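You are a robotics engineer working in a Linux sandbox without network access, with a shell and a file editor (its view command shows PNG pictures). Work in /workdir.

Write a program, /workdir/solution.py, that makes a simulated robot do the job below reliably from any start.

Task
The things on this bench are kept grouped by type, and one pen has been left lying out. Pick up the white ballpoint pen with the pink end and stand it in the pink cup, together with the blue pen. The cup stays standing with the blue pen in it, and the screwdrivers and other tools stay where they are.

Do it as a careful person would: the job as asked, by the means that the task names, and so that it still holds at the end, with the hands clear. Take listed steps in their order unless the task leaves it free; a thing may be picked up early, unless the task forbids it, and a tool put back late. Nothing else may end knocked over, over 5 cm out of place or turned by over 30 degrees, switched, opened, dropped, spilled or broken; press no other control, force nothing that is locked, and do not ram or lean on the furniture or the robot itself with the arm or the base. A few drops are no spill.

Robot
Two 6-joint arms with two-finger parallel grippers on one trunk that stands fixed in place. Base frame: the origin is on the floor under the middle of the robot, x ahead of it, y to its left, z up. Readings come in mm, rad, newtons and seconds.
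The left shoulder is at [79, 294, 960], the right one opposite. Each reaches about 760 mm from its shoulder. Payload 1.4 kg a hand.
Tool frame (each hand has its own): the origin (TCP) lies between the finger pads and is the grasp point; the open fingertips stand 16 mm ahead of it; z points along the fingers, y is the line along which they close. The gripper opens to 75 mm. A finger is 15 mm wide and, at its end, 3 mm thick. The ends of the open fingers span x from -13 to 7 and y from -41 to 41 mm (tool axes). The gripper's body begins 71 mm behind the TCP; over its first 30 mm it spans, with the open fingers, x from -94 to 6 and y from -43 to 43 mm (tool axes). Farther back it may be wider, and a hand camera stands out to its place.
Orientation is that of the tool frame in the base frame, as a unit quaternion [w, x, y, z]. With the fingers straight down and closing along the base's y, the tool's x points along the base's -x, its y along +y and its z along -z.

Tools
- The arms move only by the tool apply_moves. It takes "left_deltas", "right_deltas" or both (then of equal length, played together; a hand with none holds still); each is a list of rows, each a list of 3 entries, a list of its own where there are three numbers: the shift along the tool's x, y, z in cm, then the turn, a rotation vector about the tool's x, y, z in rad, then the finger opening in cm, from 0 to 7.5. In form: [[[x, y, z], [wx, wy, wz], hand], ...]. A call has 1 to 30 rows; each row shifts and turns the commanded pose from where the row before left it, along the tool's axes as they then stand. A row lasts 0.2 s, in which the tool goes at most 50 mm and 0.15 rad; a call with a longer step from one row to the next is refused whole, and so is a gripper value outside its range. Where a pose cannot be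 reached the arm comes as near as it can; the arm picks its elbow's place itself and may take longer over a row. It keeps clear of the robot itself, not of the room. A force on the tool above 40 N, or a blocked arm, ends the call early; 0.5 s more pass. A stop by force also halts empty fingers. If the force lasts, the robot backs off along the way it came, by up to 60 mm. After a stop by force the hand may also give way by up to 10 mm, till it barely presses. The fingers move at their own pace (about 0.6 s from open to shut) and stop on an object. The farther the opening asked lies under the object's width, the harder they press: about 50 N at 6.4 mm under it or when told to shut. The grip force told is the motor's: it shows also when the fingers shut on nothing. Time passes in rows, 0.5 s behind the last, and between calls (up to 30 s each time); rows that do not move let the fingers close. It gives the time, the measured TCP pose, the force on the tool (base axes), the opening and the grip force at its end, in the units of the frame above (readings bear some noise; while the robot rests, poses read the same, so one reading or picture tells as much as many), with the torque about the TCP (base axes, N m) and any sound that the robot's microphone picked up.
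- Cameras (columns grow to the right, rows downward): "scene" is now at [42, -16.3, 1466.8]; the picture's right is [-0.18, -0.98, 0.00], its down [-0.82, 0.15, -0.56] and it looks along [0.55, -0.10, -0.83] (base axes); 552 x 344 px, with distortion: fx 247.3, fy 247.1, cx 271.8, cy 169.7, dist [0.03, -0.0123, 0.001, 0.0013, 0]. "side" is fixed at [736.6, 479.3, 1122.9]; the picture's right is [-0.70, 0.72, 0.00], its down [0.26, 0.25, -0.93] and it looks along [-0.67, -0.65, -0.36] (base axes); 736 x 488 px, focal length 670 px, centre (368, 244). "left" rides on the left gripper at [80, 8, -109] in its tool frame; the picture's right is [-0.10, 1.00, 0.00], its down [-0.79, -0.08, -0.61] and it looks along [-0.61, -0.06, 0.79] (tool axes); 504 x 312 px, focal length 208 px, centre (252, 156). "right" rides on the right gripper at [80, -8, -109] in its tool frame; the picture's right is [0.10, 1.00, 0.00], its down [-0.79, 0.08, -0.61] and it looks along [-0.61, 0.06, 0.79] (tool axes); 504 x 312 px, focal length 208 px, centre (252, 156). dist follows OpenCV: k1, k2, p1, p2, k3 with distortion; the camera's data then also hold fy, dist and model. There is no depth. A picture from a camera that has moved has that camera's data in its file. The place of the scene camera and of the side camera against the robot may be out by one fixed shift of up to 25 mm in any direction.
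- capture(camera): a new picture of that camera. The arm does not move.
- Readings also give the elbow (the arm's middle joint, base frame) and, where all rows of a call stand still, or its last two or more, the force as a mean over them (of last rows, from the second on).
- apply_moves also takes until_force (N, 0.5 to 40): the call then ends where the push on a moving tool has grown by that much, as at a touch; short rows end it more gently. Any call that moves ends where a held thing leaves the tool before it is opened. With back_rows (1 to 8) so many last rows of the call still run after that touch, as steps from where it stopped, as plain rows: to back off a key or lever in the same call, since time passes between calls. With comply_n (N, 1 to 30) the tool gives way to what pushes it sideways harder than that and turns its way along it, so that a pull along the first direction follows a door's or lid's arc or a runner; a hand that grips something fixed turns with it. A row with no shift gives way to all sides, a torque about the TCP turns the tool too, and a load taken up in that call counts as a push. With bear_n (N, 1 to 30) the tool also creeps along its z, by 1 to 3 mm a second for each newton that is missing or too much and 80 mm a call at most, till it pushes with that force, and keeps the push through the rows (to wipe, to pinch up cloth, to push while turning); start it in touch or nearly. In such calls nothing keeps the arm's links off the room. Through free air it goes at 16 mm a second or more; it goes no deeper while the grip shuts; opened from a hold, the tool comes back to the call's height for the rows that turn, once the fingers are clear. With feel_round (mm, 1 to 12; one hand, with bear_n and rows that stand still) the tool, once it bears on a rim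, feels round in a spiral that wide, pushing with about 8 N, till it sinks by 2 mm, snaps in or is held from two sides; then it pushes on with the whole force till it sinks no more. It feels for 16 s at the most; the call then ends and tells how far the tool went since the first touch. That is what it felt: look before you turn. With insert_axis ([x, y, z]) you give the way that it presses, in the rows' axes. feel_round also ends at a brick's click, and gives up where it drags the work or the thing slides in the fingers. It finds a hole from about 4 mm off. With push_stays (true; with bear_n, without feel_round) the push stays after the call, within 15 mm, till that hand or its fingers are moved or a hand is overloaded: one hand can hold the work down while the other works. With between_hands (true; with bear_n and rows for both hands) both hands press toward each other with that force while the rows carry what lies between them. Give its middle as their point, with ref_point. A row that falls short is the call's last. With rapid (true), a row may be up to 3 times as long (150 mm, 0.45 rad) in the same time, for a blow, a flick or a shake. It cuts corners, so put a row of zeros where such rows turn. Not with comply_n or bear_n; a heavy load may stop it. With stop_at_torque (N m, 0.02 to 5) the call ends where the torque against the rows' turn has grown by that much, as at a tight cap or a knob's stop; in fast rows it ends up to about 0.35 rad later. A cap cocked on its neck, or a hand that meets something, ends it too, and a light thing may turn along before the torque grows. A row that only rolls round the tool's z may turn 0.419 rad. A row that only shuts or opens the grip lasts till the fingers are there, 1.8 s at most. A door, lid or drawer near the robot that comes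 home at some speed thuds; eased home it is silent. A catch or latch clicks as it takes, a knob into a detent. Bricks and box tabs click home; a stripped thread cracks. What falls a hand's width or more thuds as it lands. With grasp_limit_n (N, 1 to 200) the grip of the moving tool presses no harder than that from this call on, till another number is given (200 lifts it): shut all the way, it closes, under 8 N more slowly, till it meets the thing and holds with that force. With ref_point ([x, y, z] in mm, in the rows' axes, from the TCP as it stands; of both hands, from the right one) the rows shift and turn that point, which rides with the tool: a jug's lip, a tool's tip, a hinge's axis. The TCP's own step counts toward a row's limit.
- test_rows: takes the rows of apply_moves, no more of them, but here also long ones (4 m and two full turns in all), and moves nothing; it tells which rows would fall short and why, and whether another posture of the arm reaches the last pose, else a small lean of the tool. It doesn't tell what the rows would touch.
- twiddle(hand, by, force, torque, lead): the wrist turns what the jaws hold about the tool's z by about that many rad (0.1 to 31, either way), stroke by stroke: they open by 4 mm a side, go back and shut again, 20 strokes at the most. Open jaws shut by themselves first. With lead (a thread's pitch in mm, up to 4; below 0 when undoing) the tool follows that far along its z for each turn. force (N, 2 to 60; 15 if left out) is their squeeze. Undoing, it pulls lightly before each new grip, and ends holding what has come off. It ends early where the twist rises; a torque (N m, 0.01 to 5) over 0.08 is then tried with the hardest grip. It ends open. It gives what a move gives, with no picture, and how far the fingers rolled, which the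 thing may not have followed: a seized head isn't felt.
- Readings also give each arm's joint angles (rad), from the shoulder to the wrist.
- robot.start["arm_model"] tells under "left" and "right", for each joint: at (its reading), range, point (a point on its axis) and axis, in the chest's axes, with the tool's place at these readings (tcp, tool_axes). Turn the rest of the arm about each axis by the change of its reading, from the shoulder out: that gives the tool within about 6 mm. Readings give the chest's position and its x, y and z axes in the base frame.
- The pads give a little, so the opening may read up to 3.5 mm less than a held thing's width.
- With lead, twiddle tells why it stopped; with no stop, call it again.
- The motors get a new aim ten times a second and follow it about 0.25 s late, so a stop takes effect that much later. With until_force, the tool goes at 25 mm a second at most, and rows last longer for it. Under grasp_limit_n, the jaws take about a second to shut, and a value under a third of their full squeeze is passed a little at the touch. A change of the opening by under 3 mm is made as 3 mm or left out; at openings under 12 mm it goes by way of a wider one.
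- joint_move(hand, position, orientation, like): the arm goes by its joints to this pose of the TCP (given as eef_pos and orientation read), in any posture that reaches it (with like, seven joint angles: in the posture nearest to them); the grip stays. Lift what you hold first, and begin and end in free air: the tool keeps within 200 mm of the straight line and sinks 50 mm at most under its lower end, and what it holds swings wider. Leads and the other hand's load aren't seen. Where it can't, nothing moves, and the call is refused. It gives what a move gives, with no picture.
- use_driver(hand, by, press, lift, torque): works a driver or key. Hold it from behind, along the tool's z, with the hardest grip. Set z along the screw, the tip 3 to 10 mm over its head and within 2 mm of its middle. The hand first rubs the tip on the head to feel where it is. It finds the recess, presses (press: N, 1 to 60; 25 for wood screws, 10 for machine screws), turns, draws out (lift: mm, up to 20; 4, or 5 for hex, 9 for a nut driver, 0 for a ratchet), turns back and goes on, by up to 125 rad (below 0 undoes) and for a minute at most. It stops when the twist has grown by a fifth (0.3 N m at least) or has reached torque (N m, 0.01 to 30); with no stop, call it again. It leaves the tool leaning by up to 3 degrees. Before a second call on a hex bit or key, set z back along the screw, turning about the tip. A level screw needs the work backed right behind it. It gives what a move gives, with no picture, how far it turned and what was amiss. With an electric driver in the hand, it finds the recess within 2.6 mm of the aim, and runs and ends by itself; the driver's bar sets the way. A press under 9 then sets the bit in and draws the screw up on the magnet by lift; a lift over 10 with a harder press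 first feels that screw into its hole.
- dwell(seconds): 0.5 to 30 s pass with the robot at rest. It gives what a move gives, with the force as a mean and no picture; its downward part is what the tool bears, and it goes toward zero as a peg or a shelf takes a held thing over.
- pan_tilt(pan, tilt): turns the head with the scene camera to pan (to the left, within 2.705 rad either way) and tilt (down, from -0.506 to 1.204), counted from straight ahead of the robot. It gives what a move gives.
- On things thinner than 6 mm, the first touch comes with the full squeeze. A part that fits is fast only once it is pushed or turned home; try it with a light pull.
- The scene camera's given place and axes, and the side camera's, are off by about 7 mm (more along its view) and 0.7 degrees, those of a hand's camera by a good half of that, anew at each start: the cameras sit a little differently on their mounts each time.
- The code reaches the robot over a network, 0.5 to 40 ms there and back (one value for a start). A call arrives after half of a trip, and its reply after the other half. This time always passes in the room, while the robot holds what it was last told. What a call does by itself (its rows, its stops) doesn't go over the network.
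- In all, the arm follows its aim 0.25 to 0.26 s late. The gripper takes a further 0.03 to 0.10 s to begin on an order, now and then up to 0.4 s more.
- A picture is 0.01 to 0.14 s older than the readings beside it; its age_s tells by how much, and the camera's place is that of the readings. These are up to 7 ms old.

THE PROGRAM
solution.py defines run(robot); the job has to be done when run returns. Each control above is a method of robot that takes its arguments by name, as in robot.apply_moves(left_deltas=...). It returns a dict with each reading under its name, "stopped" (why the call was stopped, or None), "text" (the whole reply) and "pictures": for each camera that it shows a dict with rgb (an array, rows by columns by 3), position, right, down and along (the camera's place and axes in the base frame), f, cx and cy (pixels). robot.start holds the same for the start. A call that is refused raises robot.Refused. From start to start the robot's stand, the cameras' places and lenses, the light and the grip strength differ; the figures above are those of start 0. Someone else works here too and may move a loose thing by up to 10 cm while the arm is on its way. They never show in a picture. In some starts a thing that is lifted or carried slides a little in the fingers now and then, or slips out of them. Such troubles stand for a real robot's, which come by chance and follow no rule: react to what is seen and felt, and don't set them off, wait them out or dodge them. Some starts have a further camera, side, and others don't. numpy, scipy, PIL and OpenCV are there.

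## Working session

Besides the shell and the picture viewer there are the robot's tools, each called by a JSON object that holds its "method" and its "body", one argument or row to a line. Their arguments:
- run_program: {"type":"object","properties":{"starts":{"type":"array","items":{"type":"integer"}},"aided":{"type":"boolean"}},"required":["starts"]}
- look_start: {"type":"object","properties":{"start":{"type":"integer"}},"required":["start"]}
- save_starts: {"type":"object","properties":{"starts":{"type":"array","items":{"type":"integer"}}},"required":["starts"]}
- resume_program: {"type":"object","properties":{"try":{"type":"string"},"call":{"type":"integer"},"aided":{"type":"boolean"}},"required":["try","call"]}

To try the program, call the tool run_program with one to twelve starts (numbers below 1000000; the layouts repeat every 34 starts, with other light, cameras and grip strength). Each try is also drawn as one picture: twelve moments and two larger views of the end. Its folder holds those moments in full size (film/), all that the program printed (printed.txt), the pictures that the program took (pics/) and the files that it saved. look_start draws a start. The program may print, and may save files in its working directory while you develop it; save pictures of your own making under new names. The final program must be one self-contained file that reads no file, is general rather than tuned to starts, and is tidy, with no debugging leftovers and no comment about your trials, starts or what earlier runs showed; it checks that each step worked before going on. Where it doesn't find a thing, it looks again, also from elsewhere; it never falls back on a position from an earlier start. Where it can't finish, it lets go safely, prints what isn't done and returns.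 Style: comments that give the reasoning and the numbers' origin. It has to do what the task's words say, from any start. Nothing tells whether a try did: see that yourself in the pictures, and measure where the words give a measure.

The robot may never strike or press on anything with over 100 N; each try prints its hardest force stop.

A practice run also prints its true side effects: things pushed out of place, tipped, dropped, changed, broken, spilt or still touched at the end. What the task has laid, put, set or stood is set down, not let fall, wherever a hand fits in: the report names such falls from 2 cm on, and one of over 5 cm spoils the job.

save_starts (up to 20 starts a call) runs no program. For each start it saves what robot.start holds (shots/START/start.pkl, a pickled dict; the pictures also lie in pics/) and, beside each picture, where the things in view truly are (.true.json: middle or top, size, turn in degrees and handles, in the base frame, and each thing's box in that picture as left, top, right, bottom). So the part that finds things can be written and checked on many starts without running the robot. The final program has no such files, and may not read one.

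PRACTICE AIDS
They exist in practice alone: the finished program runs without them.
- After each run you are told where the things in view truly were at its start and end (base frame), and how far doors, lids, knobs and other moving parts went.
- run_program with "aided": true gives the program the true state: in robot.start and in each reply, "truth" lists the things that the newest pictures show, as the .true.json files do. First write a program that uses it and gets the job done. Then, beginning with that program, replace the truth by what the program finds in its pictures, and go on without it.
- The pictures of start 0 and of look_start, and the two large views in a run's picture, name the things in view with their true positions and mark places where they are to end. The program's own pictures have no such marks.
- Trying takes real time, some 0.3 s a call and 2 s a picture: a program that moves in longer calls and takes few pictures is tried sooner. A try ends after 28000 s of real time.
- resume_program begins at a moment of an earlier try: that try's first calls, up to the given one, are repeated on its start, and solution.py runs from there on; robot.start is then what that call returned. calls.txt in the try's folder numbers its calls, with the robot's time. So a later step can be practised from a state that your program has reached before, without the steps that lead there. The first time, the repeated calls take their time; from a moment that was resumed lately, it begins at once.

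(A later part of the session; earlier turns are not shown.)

```bash
cd /workdir; wc -l src/*.py; cat src/a_vision.py
```

```text
  500 src/a_vision.py
  477 src/b_job.py
   44 src/y_scen.py
   70 src/z_dev.py
 1091 total
"""Stand the white ballpoint pen in the pink cup, beside the blue pen.

A lying pen can only be picked crosswise, and a hand that holds it so cannot stand it upright without
sweeping its body through the things on the bench. So one hand picks it up and offers its pink end; the
other takes that end lengthwise and lowers the pen, tip first, into the cup from above.

The hands truly lie centimetres from their readings, but each hand's camera errs with its hand. Every fine
move is therefore aimed by the camera of the hand that makes it, and checked there before the next one.
Lengths are mm and angles degrees, unless a comment says otherwise.
"""
from collections import namedtuple

import cv2
import numpy as np
from scipy.spatial.transform import Rotation

# Measured sizes of the bench and the things. Their places are always taken from the pictures.
BENCH_Z = 760.0
PEN_LENGTH = 140.0
PEN_RADIUS = 4.6        # of the white barrel
PINK_RADIUS = 4.9
PINK_LENGTH = 33.8      # the clip runs on to 60
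BARREL_END = 127.0      # from the pink end to where the tip's cone begins
LYING_Z = BENCH_Z + 8   # a lying pen's middle: 3 for the mat and its own radius
CUP_HEIGHT = 60.0
CUP_DEPTH = 56.0
RIM_RADIUS = 25.8       # outside
MOUTH_RADIUS = 22.6     # inside
FOOT_RADIUS = 19.9

UP = np.array([0.0, 0.0, 1.0])
SHOULDER = np.array([79.0, 294.0, 960.0])       # the left one; the right one mirrors it

Pen = namedtuple("Pen", "end axis")     # middle of the pink end; unit vector from there to the tip
Cup = namedtuple("Cup", "rim axis")     # middle of the rim; unit vector out of the mouth
Edge = namedtuple("Edge", "points inside tone")     # a curve; a point on its inner side; the tone that is higher there


def unit(v):
    return v / (np.linalg.norm(v, axis=-1, keepdims=True) + 1e-12)


def turn(axis, degrees):
    return Rotation.from_rotvec(unit(np.asarray(axis, float)) * np.radians(degrees)).as_matrix()


def heading(degrees):
    return turn(UP, degrees)[:, 0]


def within_work_area(point):
    """Ahead of the trunk and within the 510 mm, on the level, that a downward hand reaches from its shoulder."""
    return point[0] > 170 and np.hypot(point[0] - SHOULDER[0], abs(point[1]) - SHOULDER[1]) < 510


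# ---------------------------------------------------------------- pictures

class View:
    """One picture with its camera, white-balanced on the bench top.

    The head camera's slight distortion is left out: it only tells a hand where to begin looking.
    """

    # The step in each tone that counts as a clear edge, with the bench's white as 1.
    CLEAR_STEP = {"magenta": 0.07, "rose": 0.04, "white": 0.10, "dark": 0.10}

    def __init__(self, picture, cast=None):
        u, _, vt = np.linalg.svd(np.column_stack([picture[k] for k in ("right", "down", "along")]))
        self.axes = u @ vt      # the given axes are rounded; this squares them up
        self.origin = np.array(picture["position"], float)
        self.focal = picture["f"]
        self.centre = np.array([picture["cx"], picture["cy"]]) - 0.5    # pixel middles are whole
        rgb = cv2.GaussianBlur(picture["rgb"].astype(np.float32), (0, 0), 0.6)      # against the grain
        self.height, self.width = rgb.shape[:2]
        # The white bench fills the brightest fifth of any picture taken here; the top 4 % may be glints.
        # A camera keeps its colour cast, so one that is known from a view of the whole bench can be given.
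        darkest = rgb.min(axis=2)
        low, high = np.percentile(darkest, [82, 96])
        white = np.median(rgb[(darkest >= low) & (darkest <= high)], axis=0)
        self.cast = white / white.mean() if cast is None else cast
        r, g, b = cv2.split((rgb / (self.cast * white.mean())).astype(np.float32))
        # Tones are linear in the colours, so blur does not shift their edges.
        self.tones = {"magenta": (r + b) / 2 - g, "rose": r - g, "white": r,
                      "dark": -(r + g + b) / 3, "green": g}
        # Colour ratios do not change with shade; 0.04 keeps grain in black parts out of them.
        self.redness = np.log((r + 0.04) / (g + 0.04))
        self.blueness = np.log((b + 0.04) / (g + 0.04))
        # The pen's end has about as much blue as red; red wire on a blue ground is darker in green.
        self.pink = ((self.redness > 0.3) & (self.blueness > 0.22) & (np.abs(self.redness - self.blueness) < 0.45)
                     & (self.tones["magenta"] > 0.04)).astype(np.float32)

    def pixel(self, points):
        p = (points - self.origin) @ self.axes
        return self.centre + self.focal * p[..., :2] / np.maximum(p[..., 2:], 1.0)

    def ray(self, pixel):
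        return unit(self.axes @ np.append((pixel - self.centre) / self.focal, 1.0))

    def on_level(self, pixel, z):
        ray = self.ray(pixel)
        return self.origin + ray * (z - self.origin[2]) / min(ray[2], -0.05)

    def shows(self, pixels):
        return np.all((pixels > 2) & (pixels < [self.width - 3, self.height - 3]), axis=-1)

    @staticmethod
    def sample(image, pixels):
        grid = pixels.astype(np.float32).reshape(len(pixels), -1, 2)
        values = cv2.remap(image, grid, None, cv2.INTER_LINEAR, borderMode=cv2.BORDER_REPLICATE)
        return values.reshape(pixels.shape[:-1])

    def trace(self, edge):
        """Pixels of a model's edge and their outward normals."""
        pixels = self.pixel(edge.points)
        normals = unit(np.gradient(pixels, axis=0)[:, ::-1] * [1, -1])
        outward = np.sum(normals * (pixels - self.pixel(edge.inside)))
        return pixels, normals * np.sign(outward)

    def find_edge(self, pixels, normals, tone, reach):
        """How far out along each normal the tone drops (pixels, up to reach), and how clearly (0 to 1)."""
        offsets = np.arange(-reach - 1, reach + 1.01, 0.25)
        profile = self.sample(self.tones[tone], pixels[:, None] + offsets[:, None] * normals[:, None])
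        drop = profile[:, :-8] - profile[:, 8:]      # over 2 px
        if tone == "white":                         # the barrel may be darker than the bench
            drop = np.maximum(drop, -0.7 * drop)
        offsets = offsets[4:-4]
        best = np.argmax(drop * np.exp(-0.5 * (offsets / (1.5 * reach)) ** 2), axis=1)      # nearer edges first
        peak = drop[np.arange(len(drop)), best]
        near = np.abs(offsets - offsets[best, None]) <= 1.5
        top = np.maximum(drop - 0.7 * peak[:, None], 0) * near + 1e-9 * near    # its centroid is finer than a pixel
        clarity = np.clip(peak / self.CLEAR_STEP[tone] - 0.25, 0, 1)
        return top @ offsets / top.sum(axis=1), clarity * self.shows(pixels)

    def agreement(self, edges, reach=1.5):
        """For each tone, the share of the model's edges that the picture confirms."""
        found = {}
        for edge in edges:
            shift, clarity = self.find_edge(*self.trace(edge), edge.tone, reach + 1)
            found.setdefault(edge.tone, []).append(clarity * (np.abs(shift) < reach))
        return {tone: np.concatenate(parts).mean() for tone, parts in found.items()}

    def fit(self, outline, spread, reaches=(6, 4, 3, 2, 2)):
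        """Parameters x that lay outline(x) on the picture's edges; x is expected within 0 +- spread."""
        tones = sorted({edge.tone for edge in outline(np.zeros(len(spread)))})
        # Blur and shading move all edges of one tone alike, by a third of a pixel or so.
        # One more parameter a tone takes that up, or it would pass for a change of distance.
        spread = np.append(spread, [0.8 if tone in ("magenta", "white") else 0.3 for tone in tones])
        count = len(spread) - len(tones)
        x = np.zeros(len(spread))
        for reach in reaches:
            edges = outline(x[:count])
            traces = [self.trace(edge) for edge in edges]
            finds = [self.find_edge(*t, edge.tone, reach) for t, edge in zip(traces, edges)]
            pixels, normals = (np.concatenate(part) for part in zip(*traces))
            shift, clarity = (np.concatenate(part) for part in zip(*finds))
            slopes = np.zeros((len(pixels), len(x)))
            for i in range(count):
                nudged = x[:count] + 0.01 * spread[i] * np.eye(count)[i]
                moved = self.pixel(np.concatenate([edge.points for edge in outline(nudged)]))
                slopes[:, i] = np.sum((moved - pixels) * normals, axis=1) / (0.01 * spread[i])
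            which = np.concatenate([[tones.index(edge.tone)] * len(edge.points) for edge in edges])
            slopes[np.arange(len(pixels)), count + which] = 1
            target = shift + slopes[:, :count] @ x[:count]
            # Least squares that sheds outliers by degrees; a clear edge point is good to 0.7 px.
            for scale in (reach / 2, reach / 3, reach / 4):
                weight = clarity / (1 + ((slopes @ x - target) / scale) ** 2) / 0.7 ** 2
                normal = slopes.T @ (weight[:, None] * slopes) + np.diag(spread ** -2.0)
                x = np.linalg.solve(normal, slopes.T @ (weight * target))
        return x[:count]

    def patches(self, mask, min_area):
        """Pixels of the six largest connected patches of the mask; the rest are specks."""
        count, labels, stats, _ = cv2.connectedComponentsWithStats(mask.astype(np.uint8))
        order = 1 + np.argsort(-stats[1:count, cv2.CC_STAT_AREA])
        return [np.argwhere(labels == i)[:, ::-1].astype(float)
                for i in order[:6] if stats[i, cv2.CC_STAT_AREA] >= min_area]


# ---------------------------------------------------------------- the pen

def pen_outline(pen, eye, shown=BARREL_END):
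    """The pen's edges as seen from eye, from its pink end as far as shown."""
    toward = eye - pen.end
    front = unit(toward - pen.axis * (toward @ pen.axis))
    side = np.cross(pen.axis, front)

    def at(length):
        return pen.end + pen.axis * length

    def arc(length, radius, facing):
        angle = np.linspace(-0.9, 0.9, 7)[:, None]
        return at(length) + radius * (facing * np.cos(angle) * front + np.sin(angle) * side)

    # Where the flat end faces the camera, its far half makes the outline.
    end_facing = -1 if toward @ pen.axis < 0 else 1
    edges = [Edge(arc(0, PINK_RADIUS, end_facing), at(PINK_LENGTH), "magenta"),
             Edge(arc(PINK_LENGTH, PINK_RADIUS, 1), at(0), "magenta")]
    if shown == BARREL_END:
        edges.append(Edge(arc(BARREL_END, PEN_RADIUS, 1), at(PINK_LENGTH), "white"))
    for sign in (-1, 1):
        edges.append(Edge(np.linspace(at(3), at(PINK_LENGTH - 3), 10) + sign * PINK_RADIUS * side,
                          at(PINK_LENGTH / 2), "magenta"))
        edges.append(Edge(np.linspace(at(PINK_LENGTH + 4), at(shown - 4), 20) + sign * PEN_RADIUS * side,
                          at(PEN_LENGTH / 2), "white"))
    return edges


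def fit_pen(view, guess, shift_spread, turn_spread, pivot=PEN_LENGTH / 2, shown=BARREL_END):
    """Refine a guess. It is off by about the spreads (base axes), at the point pivot mm from the pink end."""
    anchor = guess.end + guess.axis * pivot

    def posed(x):
        axis = Rotation.from_rotvec(x[3:], degrees=True).apply(guess.axis)
        return Pen(anchor + x[:3] - axis * pivot, axis)

    return posed(view.fit(lambda x: pen_outline(posed(x), view.origin, shown),
                          np.append(shift_spread, turn_spread)))


def pen_score(view, pen, reach=1.5, shown=BARREL_END):
    """0 to 1: the outline is there, and what it holds is pink at one end and white along the rest."""
    found = view.agreement(pen_outline(pen, view.origin, shown), reach)
    cap = view.pixel(pen.end + np.linspace(3, PINK_LENGTH - 6, 8)[:, None] * pen.axis)
    barrel = view.pixel(pen.end + np.linspace(PINK_LENGTH + 5, shown - 5, 20)[:, None] * pen.axis)
    pink = view.sample(view.pink, cap)
    white = (view.sample(view.tones["white"], barrel) > 0.12) & (np.abs(view.sample(view.redness, barrel)) < 0.25)
    # The barrel's edges count less, as they fade on the white bench; glints and the clip spoil a few samples.
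    return found["magenta"] * (0.3 + 0.7 * found["white"]) * min(1, pink.mean() / 0.8) * min(1, white.mean() / 0.7)


def find_lying_pen(view, z=LYING_Z):
    """The white pen lying at about that height, or None."""
    best, best_score = None, 0.45       # a pen in plain view scores over 0.8
    for patch in view.patches(view.pink > 0, 8):
        middle = view.on_level(patch.mean(axis=0), z)
        guesses = [Pen(middle - heading(a) * PINK_LENGTH / 2, heading(a)) for a in range(0, 360, 4)]
        guesses.sort(key=lambda guess: -pen_score(view, guess, reach=3))
        for guess in guesses[:3]:
            # The spreads are those of the camera's own pose, and for the bearing two steps of the search.
            pen = fit_pen(view, guess, [15, 15, 10], [3, 3, 8])
            score = pen_score(view, pen)
            if score > best_score and within_work_area(pen.end + pen.axis * PEN_LENGTH / 2):
                best, best_score = pen, score
    return best


def along_pen(view, ends, axes, lengths, offsets):
    """Pixels on the near side of many pens at once: [pen, length from the pink end, offset to the side]."""
    ends, axes = (np.reshape(v, (-1, 1, 1, 3)) for v in (ends, axes))
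    side = unit(np.cross(axes, view.origin - ends))
    front = np.cross(side, axes) * PEN_RADIUS * 0.85
    return view.pixel(ends + front + axes * np.reshape(lengths, (-1, 1, 1)) + side * np.reshape(offsets, (-1, 1)))


def pink_part_scores(view, ends, axes, first=2):
    """Up to 1 for pens that are pink from first to PINK_LENGTH, and neither beyond nor beside it.

    Goes by the colour alone, so it holds in the deep shade of a hand, where edges fade.
    """
    def pink(start, stop, offsets):
        pixels = along_pen(view, ends, axes, np.linspace(start, stop, 12), offsets)
        return view.sample(view.pink, pixels).mean(axis=(1, 2))

    # The clip runs on along the barrel, but covers only a third of its width.
    return (pink(first, PINK_LENGTH, [-3, 0, 3]) - pink(first, PINK_LENGTH, [-8, 8]) / 2
            - pink(PINK_LENGTH, 2 * PINK_LENGTH - first, [-3, -1, 1, 3]) / 2)


def find_offered_pen(view, expected, frame):
    """The pen in the other hand, or None; frame is the looking hand's.

    One picture does not tell its distance, so that is kept as expected. It may have swivelled about x.
    """
    middle = expected.end + expected.axis * PINK_LENGTH / 2
    places = [view.origin + view.ray(patch.mean(axis=0)) * np.linalg.norm(middle - view.origin)
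              for patch in view.patches(view.pink > 0, 40)]
    axes = [turn(frame[:, 0], a) @ expected.axis for a in range(-30, 31, 3)]
    # The clip, if it shows, draws the patch's middle up to 3 mm aside and up to 15 mm down the pen.
    # Two hands' readings disagree by less than 70 mm; a patch farther off is something else.
    pens = [Pen(place + frame[:, 1] * aside - axis * back, axis)
            for place in places if np.linalg.norm(place - middle) < 70
            for axis in axes for aside in range(-3, 4) for back in np.arange(10, 32, 1.5)]
    if not pens:
        return None
    scores = pink_part_scores(view, *zip(*pens))
    # Several guesses fit about as well; their mean is steadier than the best of them.
    end, axis = np.mean([pen for pen, score in zip(pens, scores) if score > scores.max() - 0.03], axis=0)
    return Pen(end, unit(axis)) if scores.max() > 0.5 else None


def find_slide(view, pen):
    """How much farther along the held pen its pink part ends than supposed, or None."""
    slides = np.arange(-25, 30, 0.5)        # any farther, and it would have left the pads
    scores = pink_part_scores(view, pen.end + slides[:, None] * pen.axis, pen.axis, first=PINK_LENGTH - 9)
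    if scores.max() < 0.4:
        return None
    rough = slides[scores > scores.max() - 0.03].mean()
    # Where the pink fades out shifts with the light; the step in brightness there does not.
    lengths = PINK_LENGTH + rough + np.arange(-8, 8.1, 0.25)
    profiles = view.sample(view.tones["green"], along_pen(view, pen.end, pen.axis, lengths, np.arange(-3, 4)))[0]
    rise = (profiles[12:] - profiles[:-12]).mean(axis=1)        # over 3 mm
    return np.average(lengths[6:-6], weights=np.maximum(rise - 0.6 * rise.max(), 0) + 1e-9) - PINK_LENGTH


def find_held_pen(view, supposed):
    """The pen that the looking hand holds lengthwise, or None if its end does not show against the blue mat.

    It lies in the plane between the pads, which the camera sees nearly edge-on, so the picture gives just
    two bearings: where the pink part ends and where the barrel ends. The first point is kept on the supposed
    line, as it is next to the pads; the second is the barrel's length away from it.
    """
    collar = supposed.end + supposed.axis * PINK_LENGTH
    across = np.cross(supposed.axis, collar - view.origin)
    # It swivels freely between the pads, and sits a little askew if its clip is pinched.
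    axes = unit(np.array([turn(across, swivel) @ supposed.axis + unit(across) * askew
                          for swivel in np.arange(-25, 25.1, 0.5) for askew in np.arange(-0.06, 0.061, 0.01)]))
    ends = collar - axes * PINK_LENGTH
    blue = view.blueness - view.redness

    def blueness(start, stop, offsets):
        pixels = along_pen(view, ends, axes, np.linspace(start, stop, 12), offsets)
        return view.sample(blue, pixels).mean(axis=(1, 2))

    # The barrel takes on some of the mat's blue, so only the contrast counts. The mat has to show on both
    # sides as well, or the edge of something that lies on it would pass for the barrel's end.
    end = BARREL_END + 3        # the cone's foot is still white
    barrel = blueness(end - 20, end, [-2, 0, 2])
    beyond = blueness(end, end + 20, [-2, 0, 2]) - barrel
    beside = np.minimum(blueness(end - 12, end, [-8, -6]), blueness(end - 12, end, [6, 8])) - barrel
    best = np.argmax(beyond + 0.3 * beside)
    return Pen(ends[best], axes[best]) if min(beyond[best], beside[best]) > 0.3 else None      # 0.8 when clear


# ---------------------------------------------------------------- the cup

def cup_outline(cup, eye):
    """The cup's edges as seen from eye: far rim, foot, near lip and both flanks."""
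    toward = eye - cup.rim
    front = unit(toward - cup.axis * (toward @ cup.axis))
    side = np.cross(cup.axis, front)
    # The tapered wall faces the camera within +-half of its bearing.
    taper = (RIM_RADIUS - FOOT_RADIUS) / CUP_HEIGHT
    half = np.arccos(np.clip((RIM_RADIUS + taper * toward @ cup.axis) / (toward @ front + 1e-6), -1, 0.99))

    def circle(radius, depth, first, last, count):
        angle = np.linspace(first, last, count)[:, None]
        return cup.rim - cup.axis * depth + radius * (np.cos(angle) * front + np.sin(angle) * side)

    middle = cup.rim - cup.axis * CUP_HEIGHT / 2
    top = circle(RIM_RADIUS, 0, half, 2 * np.pi - half, 30)
    foot = circle(FOOT_RADIUS, CUP_HEIGHT - 2, -half, half, 12)
    # The inside is grey, so the near lip makes an edge as well.
    lip = circle(MOUTH_RADIUS, 0, -half, half, 12)
    return [Edge(top, cup.rim, "rose"), Edge(foot, middle, "rose"), Edge(lip, foot[6], "rose"),
            Edge(np.linspace(top[0], foot[-1], 12)[1:-1], middle, "rose"),
            Edge(np.linspace(top[-1], foot[0], 12)[1:-1], middle, "rose")]


def fit_cup(view, guess):
    """Refine a guess. The cup is upright, but the camera's pose errs, so it may seem to lean."""
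    def posed(x):
        return Cup(guess.rim + x[:3], Rotation.from_rotvec([*x[3:], 0], degrees=True).apply(guess.axis))

    return posed(view.fit(lambda x: cup_outline(posed(x), view.origin), np.array([15, 15, 10, 3, 3.0])))


def find_cup(view, last_seen=None):
    """The pink cup, or None."""
    # It is less blue than the pen's end, and bluer than wood, brass and tape.
    rose = ((view.redness > 0.17) & (view.redness < 0.8) & (view.blueness > -0.08) & (view.blueness < 0.3)
            & (view.tones["rose"] > 0.04)).astype(np.float32)

    def score(cup, reach=1.5):
        edges = cup_outline(cup, view.origin)
        wall = view.pixel(np.linspace(edges[2].points, edges[1].points, 6)[1:-1])
        return view.agreement(edges, reach)["rose"] * min(1, view.sample(rose, wall).mean() / 0.6)

    cups = [fit_cup(view, last_seen)] if last_seen else []
    for patch in view.patches(rose, 40):
        middle = view.on_level((patch.min(axis=0) + patch.max(axis=0)) / 2, BENCH_Z + CUP_HEIGHT * 0.6)
        if within_work_area(middle):
            # The patch may be any part of the wall, so the cup's axis is sought within its radius.
            guesses = [Cup(middle + [dx, dy, CUP_HEIGHT * 0.4], UP)
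                       for dx in range(-18, 19, 6) for dy in range(-18, 19, 6)]
            cups.append(fit_cup(view, max(guesses, key=lambda cup: score(cup, 3))))
    # Half of the outline has to show; pens and fingers may hide the rest.
    return max((cup for cup in cups if score(cup) > 0.5), key=score, default=None)


def find_blue_pen(view, cup):
    """The level direction in which the blue pen leans out of the cup, and how clearly it shows, 0 to 1."""
    # Its cap is greener than the mat, and bluer than the packet of wipes beside the cup.
    teal = ((view.redness < -0.5) & (view.blueness > 0.03) & (view.blueness < 0.45)).astype(np.float32)

    def score(lean, tilt):
        # The pen rests on the rim; its cap, 11 mm thick, reaches 50 mm beyond it.
        axis = turn(np.cross(UP, lean), tilt) @ cup.axis
        cap = cup.rim + lean * (MOUTH_RADIUS - 6) + np.linspace(0, 46, 12)[:, None] * axis
        side = unit(np.cross(axis, cap[6] - view.origin))
        on, left, right = (view.sample(teal, view.pixel(cap + side * aside)) for aside in (0, -9, 9))
        return np.mean(on * view.shows(view.pixel(cap))) - max(left.mean(), right.mean())

    leans = np.array([heading(bearing) for bearing in range(0, 360, 6)])
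    # The cup lets it lean by 27 degrees at the most.
    scores = np.array([max(score(lean, tilt) for tilt in (15, 21, 27)) for lean in leans])
    return unit(leans[scores > scores.max() - 0.05].mean(axis=0)), scores.max()


def find_standing_pen(view, cup):
    """The white pen standing in the cup, or None."""
    floor = cup.rim - cup.axis * CUP_DEPTH
    best, best_score = None, 0.3        # less than for a lying pen: the blue one may hide some of it
    for patch in view.patches(view.pink > 0, 20):
        # Upright or leaning, the middle of the pink part is 110 to 123 mm above the floor.
        cap = view.on_level(patch.mean(axis=0), floor[2] + 115)
        for foot in [floor] + [floor + 12 * heading(a) for a in range(0, 360, 45)]:
            axis = unit(foot - cap)
            # Its upper 70 mm stand above the rim.
            pen = fit_pen(view, Pen(cap - axis * PINK_LENGTH / 2, axis), [5, 5, 5], [3, 3, 3],
                          pivot=PINK_LENGTH / 2, shown=70)
            at_rim = pen.end + pen.axis * ((cup.rim - pen.end) @ cup.axis) / (pen.axis @ cup.axis)
            score = pen_score(view, pen, shown=70)
            if np.linalg.norm(at_rim - cup.rim) < RIM_RADIUS and score > best_score:
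                best, best_score = pen, score
    return best


# ---------------------------------------------------------------- the fingers

def finger_thickness(back):
    """A finger's thickness (tool y) that far behind the TCP, as measured on its silhouette."""
    return np.interp(back, np.arange(-15, 46, 10), [2.2, 4.3, 6.0, 8.1, 12.5, 16.6, 20.8])


def finger_far_edge(back):
    """Tool x of the wedge-shaped pad's edge on the side away from the camera; the near edge lies at x = 5."""
    return np.interp(back, np.arange(-15, 26, 10), [-3.0, -13.0, -21.2, -27.3, -33.6])


def finger_outline(position, frame, opening):
    """Both fingers as their own camera sees them."""
    outer, inner = np.linspace(-14, 44, 24), np.linspace(-15, 24, 20)
    edges = []
    for sign in (-1, 1):
        curves = [np.column_stack([np.full(24, 5), opening / 2 + finger_thickness(outer), -outer]),
                  np.column_stack([finger_far_edge(inner), np.full(20, opening / 2), -inner]),
                  np.linspace([4, opening / 2 + 0.6, 15.1], [4, opening / 2 + 1.8, 15.1], 3)]
        inside = position + frame @ [0, sign * (opening / 2 + 3), -20]
        edges += [Edge(position + (curve * [1, sign, 1]) @ frame.T, inside, "dark") for curve in curves]
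    return edges


def find_mount_error(view, position, frame, opening):
    """How far the camera sits from its stated place (tool axes), told by where it sees the fingers.

    Also gives how well the worse of the two fingers then fits, 0 to 1.
    """
    edges = finger_outline(position, frame, opening)
    points = np.concatenate([edge.points for edge in edges])
    normals = np.concatenate([view.trace(edge)[1] for edge in edges])
    # The fit's own reach is too short: search three times the stated error of about 4 mm first.
    errors = np.mgrid[-12:12.1, -12:12.1, -15:15.1:3].reshape(3, -1).T
    pixels = view.pixel(points - (errors @ frame.T)[:, None])
    inner, outer = (view.sample(view.tones["dark"], pixels + side * 2 * normals) for side in (-1, 1))
    # The fingers are near black, so the step across their edge is large against their own brightness.
    steps = np.clip((inner - outer) / (0.05 - inner), -1, 1).mean(axis=1)
    coarse = errors[np.argmax(steps)]

    def outline(x):
        return finger_outline(position - frame @ (coarse + x), frame, opening)

    x = view.fit(outline, np.array([3, 2, 4.0]), reaches=(4, 3, 2))
    return coarse + x, min(view.agreement(finger)["dark"] for finger in (outline(x)[:3], outline(x)[3:]))


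def finger_grey(view, position, frame):
    """Where the picture has the colour of the looking hand's own fingers."""
    own = view.pixel(position + np.array([[5, y, z] for y in (-9, 9) for z in range(-44, -23, 4)]) @ frame.T)
    darkness = view.tones["dark"]
    red, blue, dark = (np.median(view.sample(image, own)) for image in (view.redness, view.blueness, darkness))
    # The same hue, and less than twice as bright: a finger that faces the light is paler.
    return (np.abs(view.redness - red) < 0.08) & (np.abs(view.blueness - blue) < 0.1) & (darkness > 1.9 * dark)


def find_other_finger(view, grey, grey_before, position, frame, opening):
    """How far the other hand stands off its supposed pose, in its own axes, or None.

    The nearer of its fingers is seen flat-on, as a grey wedge that was not there before.
    """
    evidence = np.where(grey, ~grey_before, -1.0).astype(np.float32)
    y = np.sign((view.origin - position) @ frame[:, 1]) * (opening / 2 + 1.5)
    x, z = (grid.ravel() for grid in np.mgrid[-36:14:1.5, -12:24:1.5])
    inside = (x < 5) & (z < 15.5) & (x > finger_far_edge(-z))
    points = np.column_stack([x, np.full(len(x), y), z])
    offsets = np.array([[dx, 0, dz] for dx in range(-30, 31) for dz in range(-30, 31)], float)
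    pixels = view.pixel(position + (offsets[:, None] + points) @ frame.T)
    seen = view.sample(evidence, pixels) * view.shows(pixels)
    # Grey counts for the wedge and against its surroundings; other colours count against the wedge.
    scores = seen[:, inside].sum(axis=1) - np.maximum(seen[:, ~inside], 0).sum(axis=1)
    return offsets[np.argmax(scores)] if scores.max() > 35 else None    # 35 points: the wedge's first 9 mm
```

```bash
cd /workdir; sed -n 1,420p src/b_job.py
```

```text
# ---------------------------------------------------------------- the hands

class Setback(Exception):
    """A step did not work; the job is taken up again from a fresh look."""


def pointing_down(yaw):
    """Tool frame with the fingers down and the camera looking toward the bearing yaw."""
    return turn(UP, yaw) @ np.diag([-1.0, 1.0, -1.0])


def bearing_of(v):
    return np.degrees(np.arctan2(v[1], v[0]))


class Hand:
    def __init__(self, robot, side):
        self.robot, self.side = robot, side
        self.sign = 1 if side == "left" else -1
        self.other = None
        self.holding = False
        self.cast = None
        self.mount_error, self.mount_fit = np.zeros(3), 0.3     # a fit under 0.3 is no better than none
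        self.read(robot.start)
        # One fixed link from tool to camera keeps the readings' noise out of what is seen of a held pen.
        view = View(robot.start["pictures"][side])
        self.eye, self.eye_axes = self.frame.T @ (view.origin - self.position), self.frame.T @ view.axes
        self.aim_opening = min(self.opening, 75.0)      # the reading's noise may pass the gripper's limit

    def read(self, reply):
        w, x, y, z = reply[f"{self.side}_orientation"]
        self.frame = Rotation.from_quat([x, y, z, w]).as_matrix()
        self.position = np.array(reply[f"{self.side}_eef_pos"], float)
        self.opening = reply[f"{self.side}_opening"]
        self.lift_force = reply[f"{self.side}_ft_force"][2]
        self.holding = self.holding and self.grips_pen()

    def grips_pen(self):
        # The pen is 10 mm thick, 13 over its clip; the pads give by up to 3.5 mm.
        return 6 < self.opening < 15

    def outward(self, point):
        """The level direction from this arm's shoulder to the point."""
        return unit((point - SHOULDER * [1, self.sign, 1]) * [1, 1, 0])

    def to_base(self, pen):
        return Pen(self.position + self.frame @ pen.end, self.frame @ pen.axis)

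    def to_tool(self, pen):
        return Pen(self.frame.T @ (pen.end - self.position), self.frame.T @ pen.axis)

    def rows(self, position, frame, step):
        """A straight path in rows of at most step mm and 0.12 rad (0.15 is allowed)."""
        shift = position - self.position
        spin = Rotation.from_matrix(self.frame.T @ frame).as_rotvec()
        count = int(np.clip(np.ceil(max(np.linalg.norm(shift) / step, np.linalg.norm(spin) / 0.12)), 1, 30))
        frames = self.frame @ Rotation.from_rotvec(np.outer(np.arange(count) / count, spin)).as_matrix()
        return [[(f.T @ shift / count / 10).tolist(), (spin / count).tolist(), self.aim_opening / 10] for f in frames]

    def play(self, rows, **options):
        was_held = self.holding or self.other.holding
        reply = self.robot.apply_moves(**{f"{self.side}_deltas": rows}, **options)
        self.read(reply)
        self.other.read(reply)
        if was_held and not (self.holding or self.other.holding):
            raise Setback("the pen slipped out of the fingers")
        if reply["stopped"]:
            raise Setback(f"the {self.side} arm was stopped: {reply['stopped']}")

    def reaches(self, position, frame):
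        reply = self.robot.test_rows(**{f"{self.side}_deltas": self.rows(position, frame, 25)})
        return "fall short" not in reply["text"]

    def shift(self, by, step=15):
        self.play(self.rows(self.position + by, self.frame, step))

    def move(self, position, frame, within=15.0, step=20, tries=4):
        """The soft joints stop short of their command, so what is still missing is commanded again."""
        for _ in range(tries):
            self.play(self.rows(position, frame, step))
            if np.linalg.norm(position - self.position) < within:
                return
        if np.linalg.norm(position - self.position) > within + 10:
            raise Setback(f"the {self.side} arm did not get to its aim")

    def rise(self, height):
        if self.position[2] < height:
            self.shift(UP * (height - self.position[2]))

    def touch_down(self):
        """Down in 3 mm steps till the hand stalls; the force reading alone is too coarse for so light a touch."""
        heights = [self.position[2]] * 2
        for _ in range(13):
            self.shift(-3 * UP)
            heights.append(self.position[2])
            # Joint friction reads as about 2 N, and can stall the hand for the first 12 mm of command.
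            under_way = heights[0] - heights[-1] > 4
            if heights[-3] - heights[-1] < 1.5 and self.lift_force > (3 if under_way else 8):
                return

    def set_opening(self, opening, **options):
        self.aim_opening = opening
        self.play([[[0, 0, 0], [0, 0, 0], opening / 10]] * 2, **options)

    def grip(self):
        self.set_opening(0, grasp_limit_n=25)       # half the full squeeze is ample for a pen
        self.holding = self.grips_pen()
        if not self.holding:
            raise Setback(f"the {self.side} fingers shut to {self.opening} mm, not on the pen")

    def release(self):
        self.holding = False
        self.set_opening(OPEN)

    def park(self):
        """To its own side, high up, where its camera overlooks the near part of the bench."""
        place = np.array([270, self.sign * 210, 1005.0])
        if np.linalg.norm(place - self.position) > 25:
            self.rise(CLEAR_Z + (PEN_LENGTH - 30 if self.holding else 0))
            self.move(place, pointing_down(0), step=30)

    def look(self, picture=None):
        view = View(picture or self.robot.capture(camera=self.side)["pictures"][self.side], self.cast)
        self.cast = view.cast
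        view.origin, view.axes = self.position + self.frame @ self.eye, self.frame @ self.eye_axes
        if self.opening > OPEN - 5:     # dark things behind the fingers spoil the fit, so the best one is kept
            error, fit = find_mount_error(view, self.position, self.frame, self.opening)
            if fit > self.mount_fit:
                self.mount_error, self.mount_fit = error, fit
        view.origin += self.frame @ self.mount_error
        return view


# ---------------------------------------------------------------- the job

OPEN = 34.0         # 12 mm of play on either side of the pen, yet narrow enough to pass its neighbours
CLEAR_Z = BENCH_Z + 140     # the blue pen stands 108 mm tall; add the fingertips and the readings' error
PICK_AT = 68.0      # from the pink end: past the clip, at the balance point, the end still in the hand's picture
# The pen in the hand that picked it, in tool axes: its radius short of the fingertips, which touched the bench.
CROSSWISE = Pen(np.array([PICK_AT, 0, 11]), np.array([-1.0, 0, 0]))
# The pen in the hand that takes it over: 27 mm deep between the wedge-shaped pads, along their middle line.
# That slant also tilts the hand outward when the pen hangs upright, which the wrist needs at arm's length.
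SLANT = turn([0, 1, 0], 17)
LENGTHWISE = Pen(np.array([-5, 0, 0]) - SLANT[:, 2] * 12, SLANT[:, 2])


class Job:
    def __init__(self, robot):
        self.robot = robot
        self.hands = right, left = Hand(robot, "right"), Hand(robot, "left")
        right.other, left.other = left, right
        self.start_views = [hand.look(robot.start["pictures"][hand.side]) for hand in self.hands]
        self.start_views.append(View(robot.start["pictures"]["scene"]))
        self.cup = None
        self.blue, self.blue_score = None, 0.45     # the blue pen's lean; a corner of the mat can score 0.4
        self.home = None        # the pen where it was first seen: a place known to be free once it is gone
        self.way = 1            # -1 if the pen is picked with its tip on the camera's side
        self.touch_z = None     # what the picking hand read when it touched down
        self.grip = None        # the pen in the axes of the hand that holds it lengthwise

    # ---- looking

    def lookouts(self):
        """Pictures of the bench, from more and more places."""
        views, self.start_views = self.start_views, []
        yield from views
        for hand in self.hands:
            hand.park()
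        for hand in self.hands:
            yield hand.look()
        self.robot.pan_tilt(pan=0.0, tilt=1.1)      # from the head, 1.1 rad down is the bench's near part
        yield View(self.robot.capture(camera="scene")["pictures"]["scene"])
        for x, y, z in ((250, 50, 960), (340, 90, 980), (250, 180, 930)):
            for hand in self.hands:
                if not hand.holding:
                    hand.move(np.array([x, hand.sign * y, z]), pointing_down(0), step=30)
                    view = hand.look()
                    hand.park()
                    yield view

    def see_cup(self, view):
        """Note the cup if the picture shows it, and the blue pen's lean if that shows well or better than so far."""
        cup = find_cup(view)
        if cup:
            self.cup = cup
            lean, score = find_blue_pen(view, cup)
            if score > min(self.blue_score, 0.7):
                self.blue, self.blue_score = lean, score
        return cup

    def survey(self):
        """The pen where it lies, or None if it stands in the cup."""
        pen = cup = None
        for view in self.lookouts():
            seen = self.see_cup(view)
            if seen and find_standing_pen(view, seen):
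                return None
            pen, cup = pen or find_lying_pen(view), cup or seen
            if pen and cup:
                # Tip away from the robot is the way round that either hand can pick.
                self.home = self.home or (pen if pen.axis[0] > 0 else Pen(pen.end + pen.axis * PEN_LENGTH, -pen.axis))
                return pen
        raise Setback(f"the {'cup' if pen else 'white pen'} was not found")

    def locate_cup(self):
        if not any(self.see_cup(view) for view in self.lookouts()):
            raise Setback("the cup was not found")

    def blue_pen_in_cup(self):
        return any((cup := find_cup(view)) and find_blue_pen(view, cup)[1] > 0.3 for view in self.lookouts())

    # ---- picking up and putting down

    def choose_hand(self, pen):
        """Best is the right hand, camera at the pink end: that leaves the left for the cup on its side."""
        spot = pen.end + pen.axis * PICK_AT
        tops = [self.cup.rim] + ([] if self.blue is None else [self.cup.rim + self.blue * 35])

        def crowded(way):
            # The gripper's body spans x from -94 to 6 and y +-43; the cup and the blue cap need 15 mm beyond.
            frame = pointing_down(bearing_of(pen.axis * way))
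            return any(np.all(np.abs((top - spot) @ frame[:, :2] - [-44, 0]) < [65, 58]) for top in tops)

        for self.way in sorted((1, -1), key=crowded):
            for hand in self.hands:
                # Nearer looks may still turn the aim by some degrees.
                if all(hand.reaches(spot + UP * 15, pointing_down(bearing_of(pen.axis * self.way) + spare))
                       for spare in (-10, 10)):
                    return hand
        raise Setback("the pen lies out of reach")

    def pick(self, pen):
        for hand in self.hands:
            hand.park()
        hand = self.choose_hand(pen)
        hand.aim_opening = OPEN
        # The hand is truly up to 30 mm from its reading, but its camera errs with it: each nearer look
        # leaves less to trust. It looks from a little behind, or the fingers would hide the pen.
        for height, back in ((120, 45), (60, 35), (35, 30)):
            ahead = unit(pen.axis * [1, 1, 0]) * self.way
            hand.move(pen.end + pen.axis * PICK_AT - ahead * back + UP * height, pointing_down(bearing_of(ahead)), 6)
            before, pen = pen, find_lying_pen(hand.look(), pen.end[2])
            if pen is None or np.linalg.norm(pen.end - before.end) > 60 or pen.axis @ before.axis < 0.9:
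                raise Setback("the pen is not where it was")
        # 22 mm above the pen's middle, the fingertips are just above its back.
        hand.move(pen.end + pen.axis * PICK_AT + UP * 22, pointing_down(bearing_of(pen.axis * self.way)), 3)
        hand.touch_down()
        self.touch_z, self.grip = hand.position[2], None
        hand.grip()
        hand.shift(UP * 40, step=10)
        hand.rise(CLEAR_Z)
        return hand

    def put_down(self, hand):
        """Lay the pen back where it was first seen, tip away from the robot as nearly as the arm can."""
        spot = self.home.end + self.home.axis * PICK_AT
        hand.rise(CLEAR_Z)
        poses = ((np.append((spot - hand.outward(spot) * nearer)[:2], CLEAR_Z),
                  pointing_down(bearing_of(self.home.axis * self.way) + swing))
                 for nearer in (0, 50) for swing in (0, -25, 25, -45, 45))
        place, frame = next((pose for pose in poses if hand.reaches(*pose)), (hand.position, hand.frame))
        hand.move(place, frame)
        hand.move(np.append(place[:2], self.touch_z + 14), frame, 5)
        hand.touch_down()
        hand.release()
        hand.shift(UP * 40, step=10)

    # ---- from hand to hand

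    def present(self, giver):
        """Hold the pink end up toward the other arm; gives the pen and the giver's picture of it."""
        # Over the pen's own place, in case it slips, and well to the right of the cup. Turned by 70 and tilted
        # by 35 degrees, both wrists stay within their range and above the tall tools at the back.
        place = np.array([np.clip(self.home.end[0] + PICK_AT, 295, 350), np.clip(self.cup.rim[1] - 150, -70, 0),
                          BENCH_Z + 130])
        giver.move(place, turn(UP, giver.sign * 70) @ turn([0, 1, 0], 35) @ pointing_down(0), 6)
        view, pen = giver.look(), giver.to_base(CROSSWISE)
        slide = find_slide(view, pen)
        if slide is None:
            raise Setback("the pen's pink end was not seen in the hand")
        self.see_cup(view)
        return Pen(pen.end + pen.axis * slide, pen.axis), view

    def hand_over(self, giver):
        taker = giver.other
        offered, view = self.present(giver)
        grey_before = finger_grey(view, giver.position, giver.frame)
        toward_robot = giver.frame[:, 1] * -np.sign(giver.frame[0, 1])      # the side for the taker's camera
        pen = offered       # from here on: where the taker, by its own readings, has to go for it
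        taker.aim_opening = OPEN + 6
        for gap in (85, 35, 0, 0, 0, 0, 0):
            x = unit(toward_robot - pen.axis * (toward_robot @ pen.axis))
            frame = np.column_stack([x, np.cross(pen.axis, x), pen.axis]) @ SLANT.T
            taker.move(pen.end - pen.axis * gap - frame @ LENGTHWISE.end, frame, 6 if gap else 3)
            view = taker.look()
            pen = find_offered_pen(view, pen, taker.frame)
            if pen is None:
                raise Setback("the offered pen was not seen")
            if gap:
                continue
            # The taker's camera gives the line of sight to the pen. The giver's looks across that line and
            # shows where on it the pen is; if the taker's finger is not in its picture yet, farther on.
            sight = unit(pen.end - view.origin)
            view = giver.look()
            offset = find_other_finger(view, finger_grey(view, giver.position, giver.frame), grey_before,
                                       taker.position + offered.end - pen.end, taker.frame, taker.opening)
            farther = 15 if offset is None else -offset[0] / (sight @ taker.frame[:, 0])
            pen = Pen(pen.end + sight * farther, pen.axis)
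            miss = taker.to_tool(pen).end - LENGTHWISE.end
            if offset is not None and np.all(np.abs(miss) < [3.5, 4, 5]):       # a third of what the pads allow
                break
        else:
            raise Setback("the hands could not be lined up")
        taker.grip()
        self.grip = Pen(LENGTHWISE.end + miss * [1, 0, 1], LENGTHWISE.axis)
        giver.release()
        giver.shift(-50 * giver.frame[:, 2])
        giver.park()

    # ---- into the cup

    def pose_for(self, hand, tip, lean, up=UP):
        """The hand's pose that puts the held pen's tip there, the pen leaning toward the shoulder."""
        outward = hand.outward(tip)
        axis = turn(np.cross(outward, up), lean) @ -up
        frame = pointing_down(bearing_of(outward))
        frame = Rotation.align_vectors([axis], [frame @ self.grip.axis])[0].as_matrix() @ frame
        return tip - frame @ (self.grip.end + self.grip.axis * PEN_LENGTH), frame

    def least_lean(self, hand, tip):
        """Leaning buys reach. 8 degrees settle which way the pen comes to rest; 20 still fit into the cup."""
        spare = hand.outward(tip) * 20 + UP * 10
        return next((lean for lean in (8, 14) if hand.reaches(*self.pose_for(hand, tip + spare, lean))), 20)

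    def measure_grip(self, hand):
        """Look at the held pen with the mat behind its tip; on the white bench its end does not show."""
        spot = self.home.end + self.home.axis * 95
        outward, to_cup = hand.outward(spot), (self.cup.rim - spot) * [1, 1, 0]
        # Low, the mat is hard to miss; but not so low if the cup has been put near.
        height = 45 if np.linalg.norm(to_cup) > 120 else CLEAR_Z - BENCH_Z
        lean = self.least_lean(hand, spot - outward * 30 + UP * height)
        # The camera sees the tip at about 28 degrees to the pen.
        above = (UP - outward * np.tan(np.radians(28 + lean))) * height
        if hand.position[2] > CLEAR_Z + 70:
            hand.move(*self.pose_for(hand, np.append((spot + above)[:2], CLEAR_Z), lean), 25)
        for aside in (20, 40, 0):       # the mat is bare on the cup's side of the pen's place
            hand.move(*self.pose_for(hand, spot + above + unit(to_cup) * aside, lean), 10)
            view, supposed = hand.look(), hand.to_base(self.grip)
            slide = find_slide(view, supposed)
            if slide is None:
                raise Setback("the held pen was not seen")
            slid = Pen(supposed.end + supposed.axis * slide, supposed.axis)
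            held = find_held_pen(view, slid)
            self.grip = hand.to_tool(held or slid)
            if held:
                break
        hand.shift(UP * (CLEAR_Z - BENCH_Z - height) * 0.7 - outward * 30)

    def approach_cup(self, hand):
        """Find the cup with this hand's own camera; gives the offset in it that is free of the blue pen."""
        outward = hand.outward(self.cup.rim)
        # The camera sees nothing behind the tip, so it looks from well before the cup, and past the held pen.
        for before in (85, 140):
            tip = np.append((self.cup.rim - outward * before + np.cross(outward, UP) * hand.sign * 25)[:2], CLEAR_Z - 5)
            hand.move(*self.pose_for(hand, tip, self.least_lean(hand, tip)), 10)
            if self.see_cup(hand.look()):
                break
        else:
            raise Setback("the cup is not where it was")
        if self.blue is None:
            return np.zeros(3)
        # The blue pen crosses the cup from rim to floor. Their two radii, 10 mm, to the nearer side of it.
        side = np.cross(UP, self.blue)
        return side * (-10 if side @ outward > 0 else 10)

    def insert(self, hand):
        aside = self.approach_cup(hand)
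        lean = self.least_lean(hand, self.cup.rim + UP * 28)

        def aim_at(height):
            # The pen's line passes the free offset halfway down the cup.
            back = np.tan(np.radians(lean)) * (height + CUP_DEPTH / 2)
            return self.cup.rim + aside - hand.outward(self.cup.rim) * back + self.cup.axis * height

        hand.move(*self.pose_for(hand, aim_at(70), lean), 10)       # over the blue pen's top
        for height in (28, 8, -15, -38, 1 - CUP_DEPTH):
            for _ in range(3):
                # Inside the cup, fewer corrections: they would only press on whatever is in the way.
                hand.move(*self.pose_for(hand, aim_at(height), lean, self.cup.axis), 3, step=6, tries=3 if height > 0 else 2)
                view, pen = hand.look(), hand.to_base(self.grip)
                slide, cup = find_slide(view, pen), find_cup(view, self.cup)
                if cup is None or np.linalg.norm(cup.rim - self.cup.rim) > 25:
                    raise Setback("the cup is not where it was")
                # Above the cup, 2 mm at the pads may be a swivel that is 10 mm at the tip.
                if slide is None or abs(slide) > (2 if height > 0 else 12):
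                    raise Setback("the pen slid in the fingers")
                self.cup = cup
                miss = pen.end + pen.axis * PEN_LENGTH - aim_at(height)
                if np.linalg.norm(miss) < (5 if height == 8 else 9):
                    break
            else:
                raise Setback("the pen could not be guided into the cup")
        hand.release()
        hand.shift(UP * 50, step=10)

    # ---- the whole

    def holder(self):
        return next((hand for hand in self.hands if hand.holding), None)

    def attempt(self):
        """True if the pen is seen to stand in the cup; otherwise one go at getting it there."""
        if self.holder():
            self.locate_cup()
        else:
            pen = self.survey()
            if pen is None:
                return True
```

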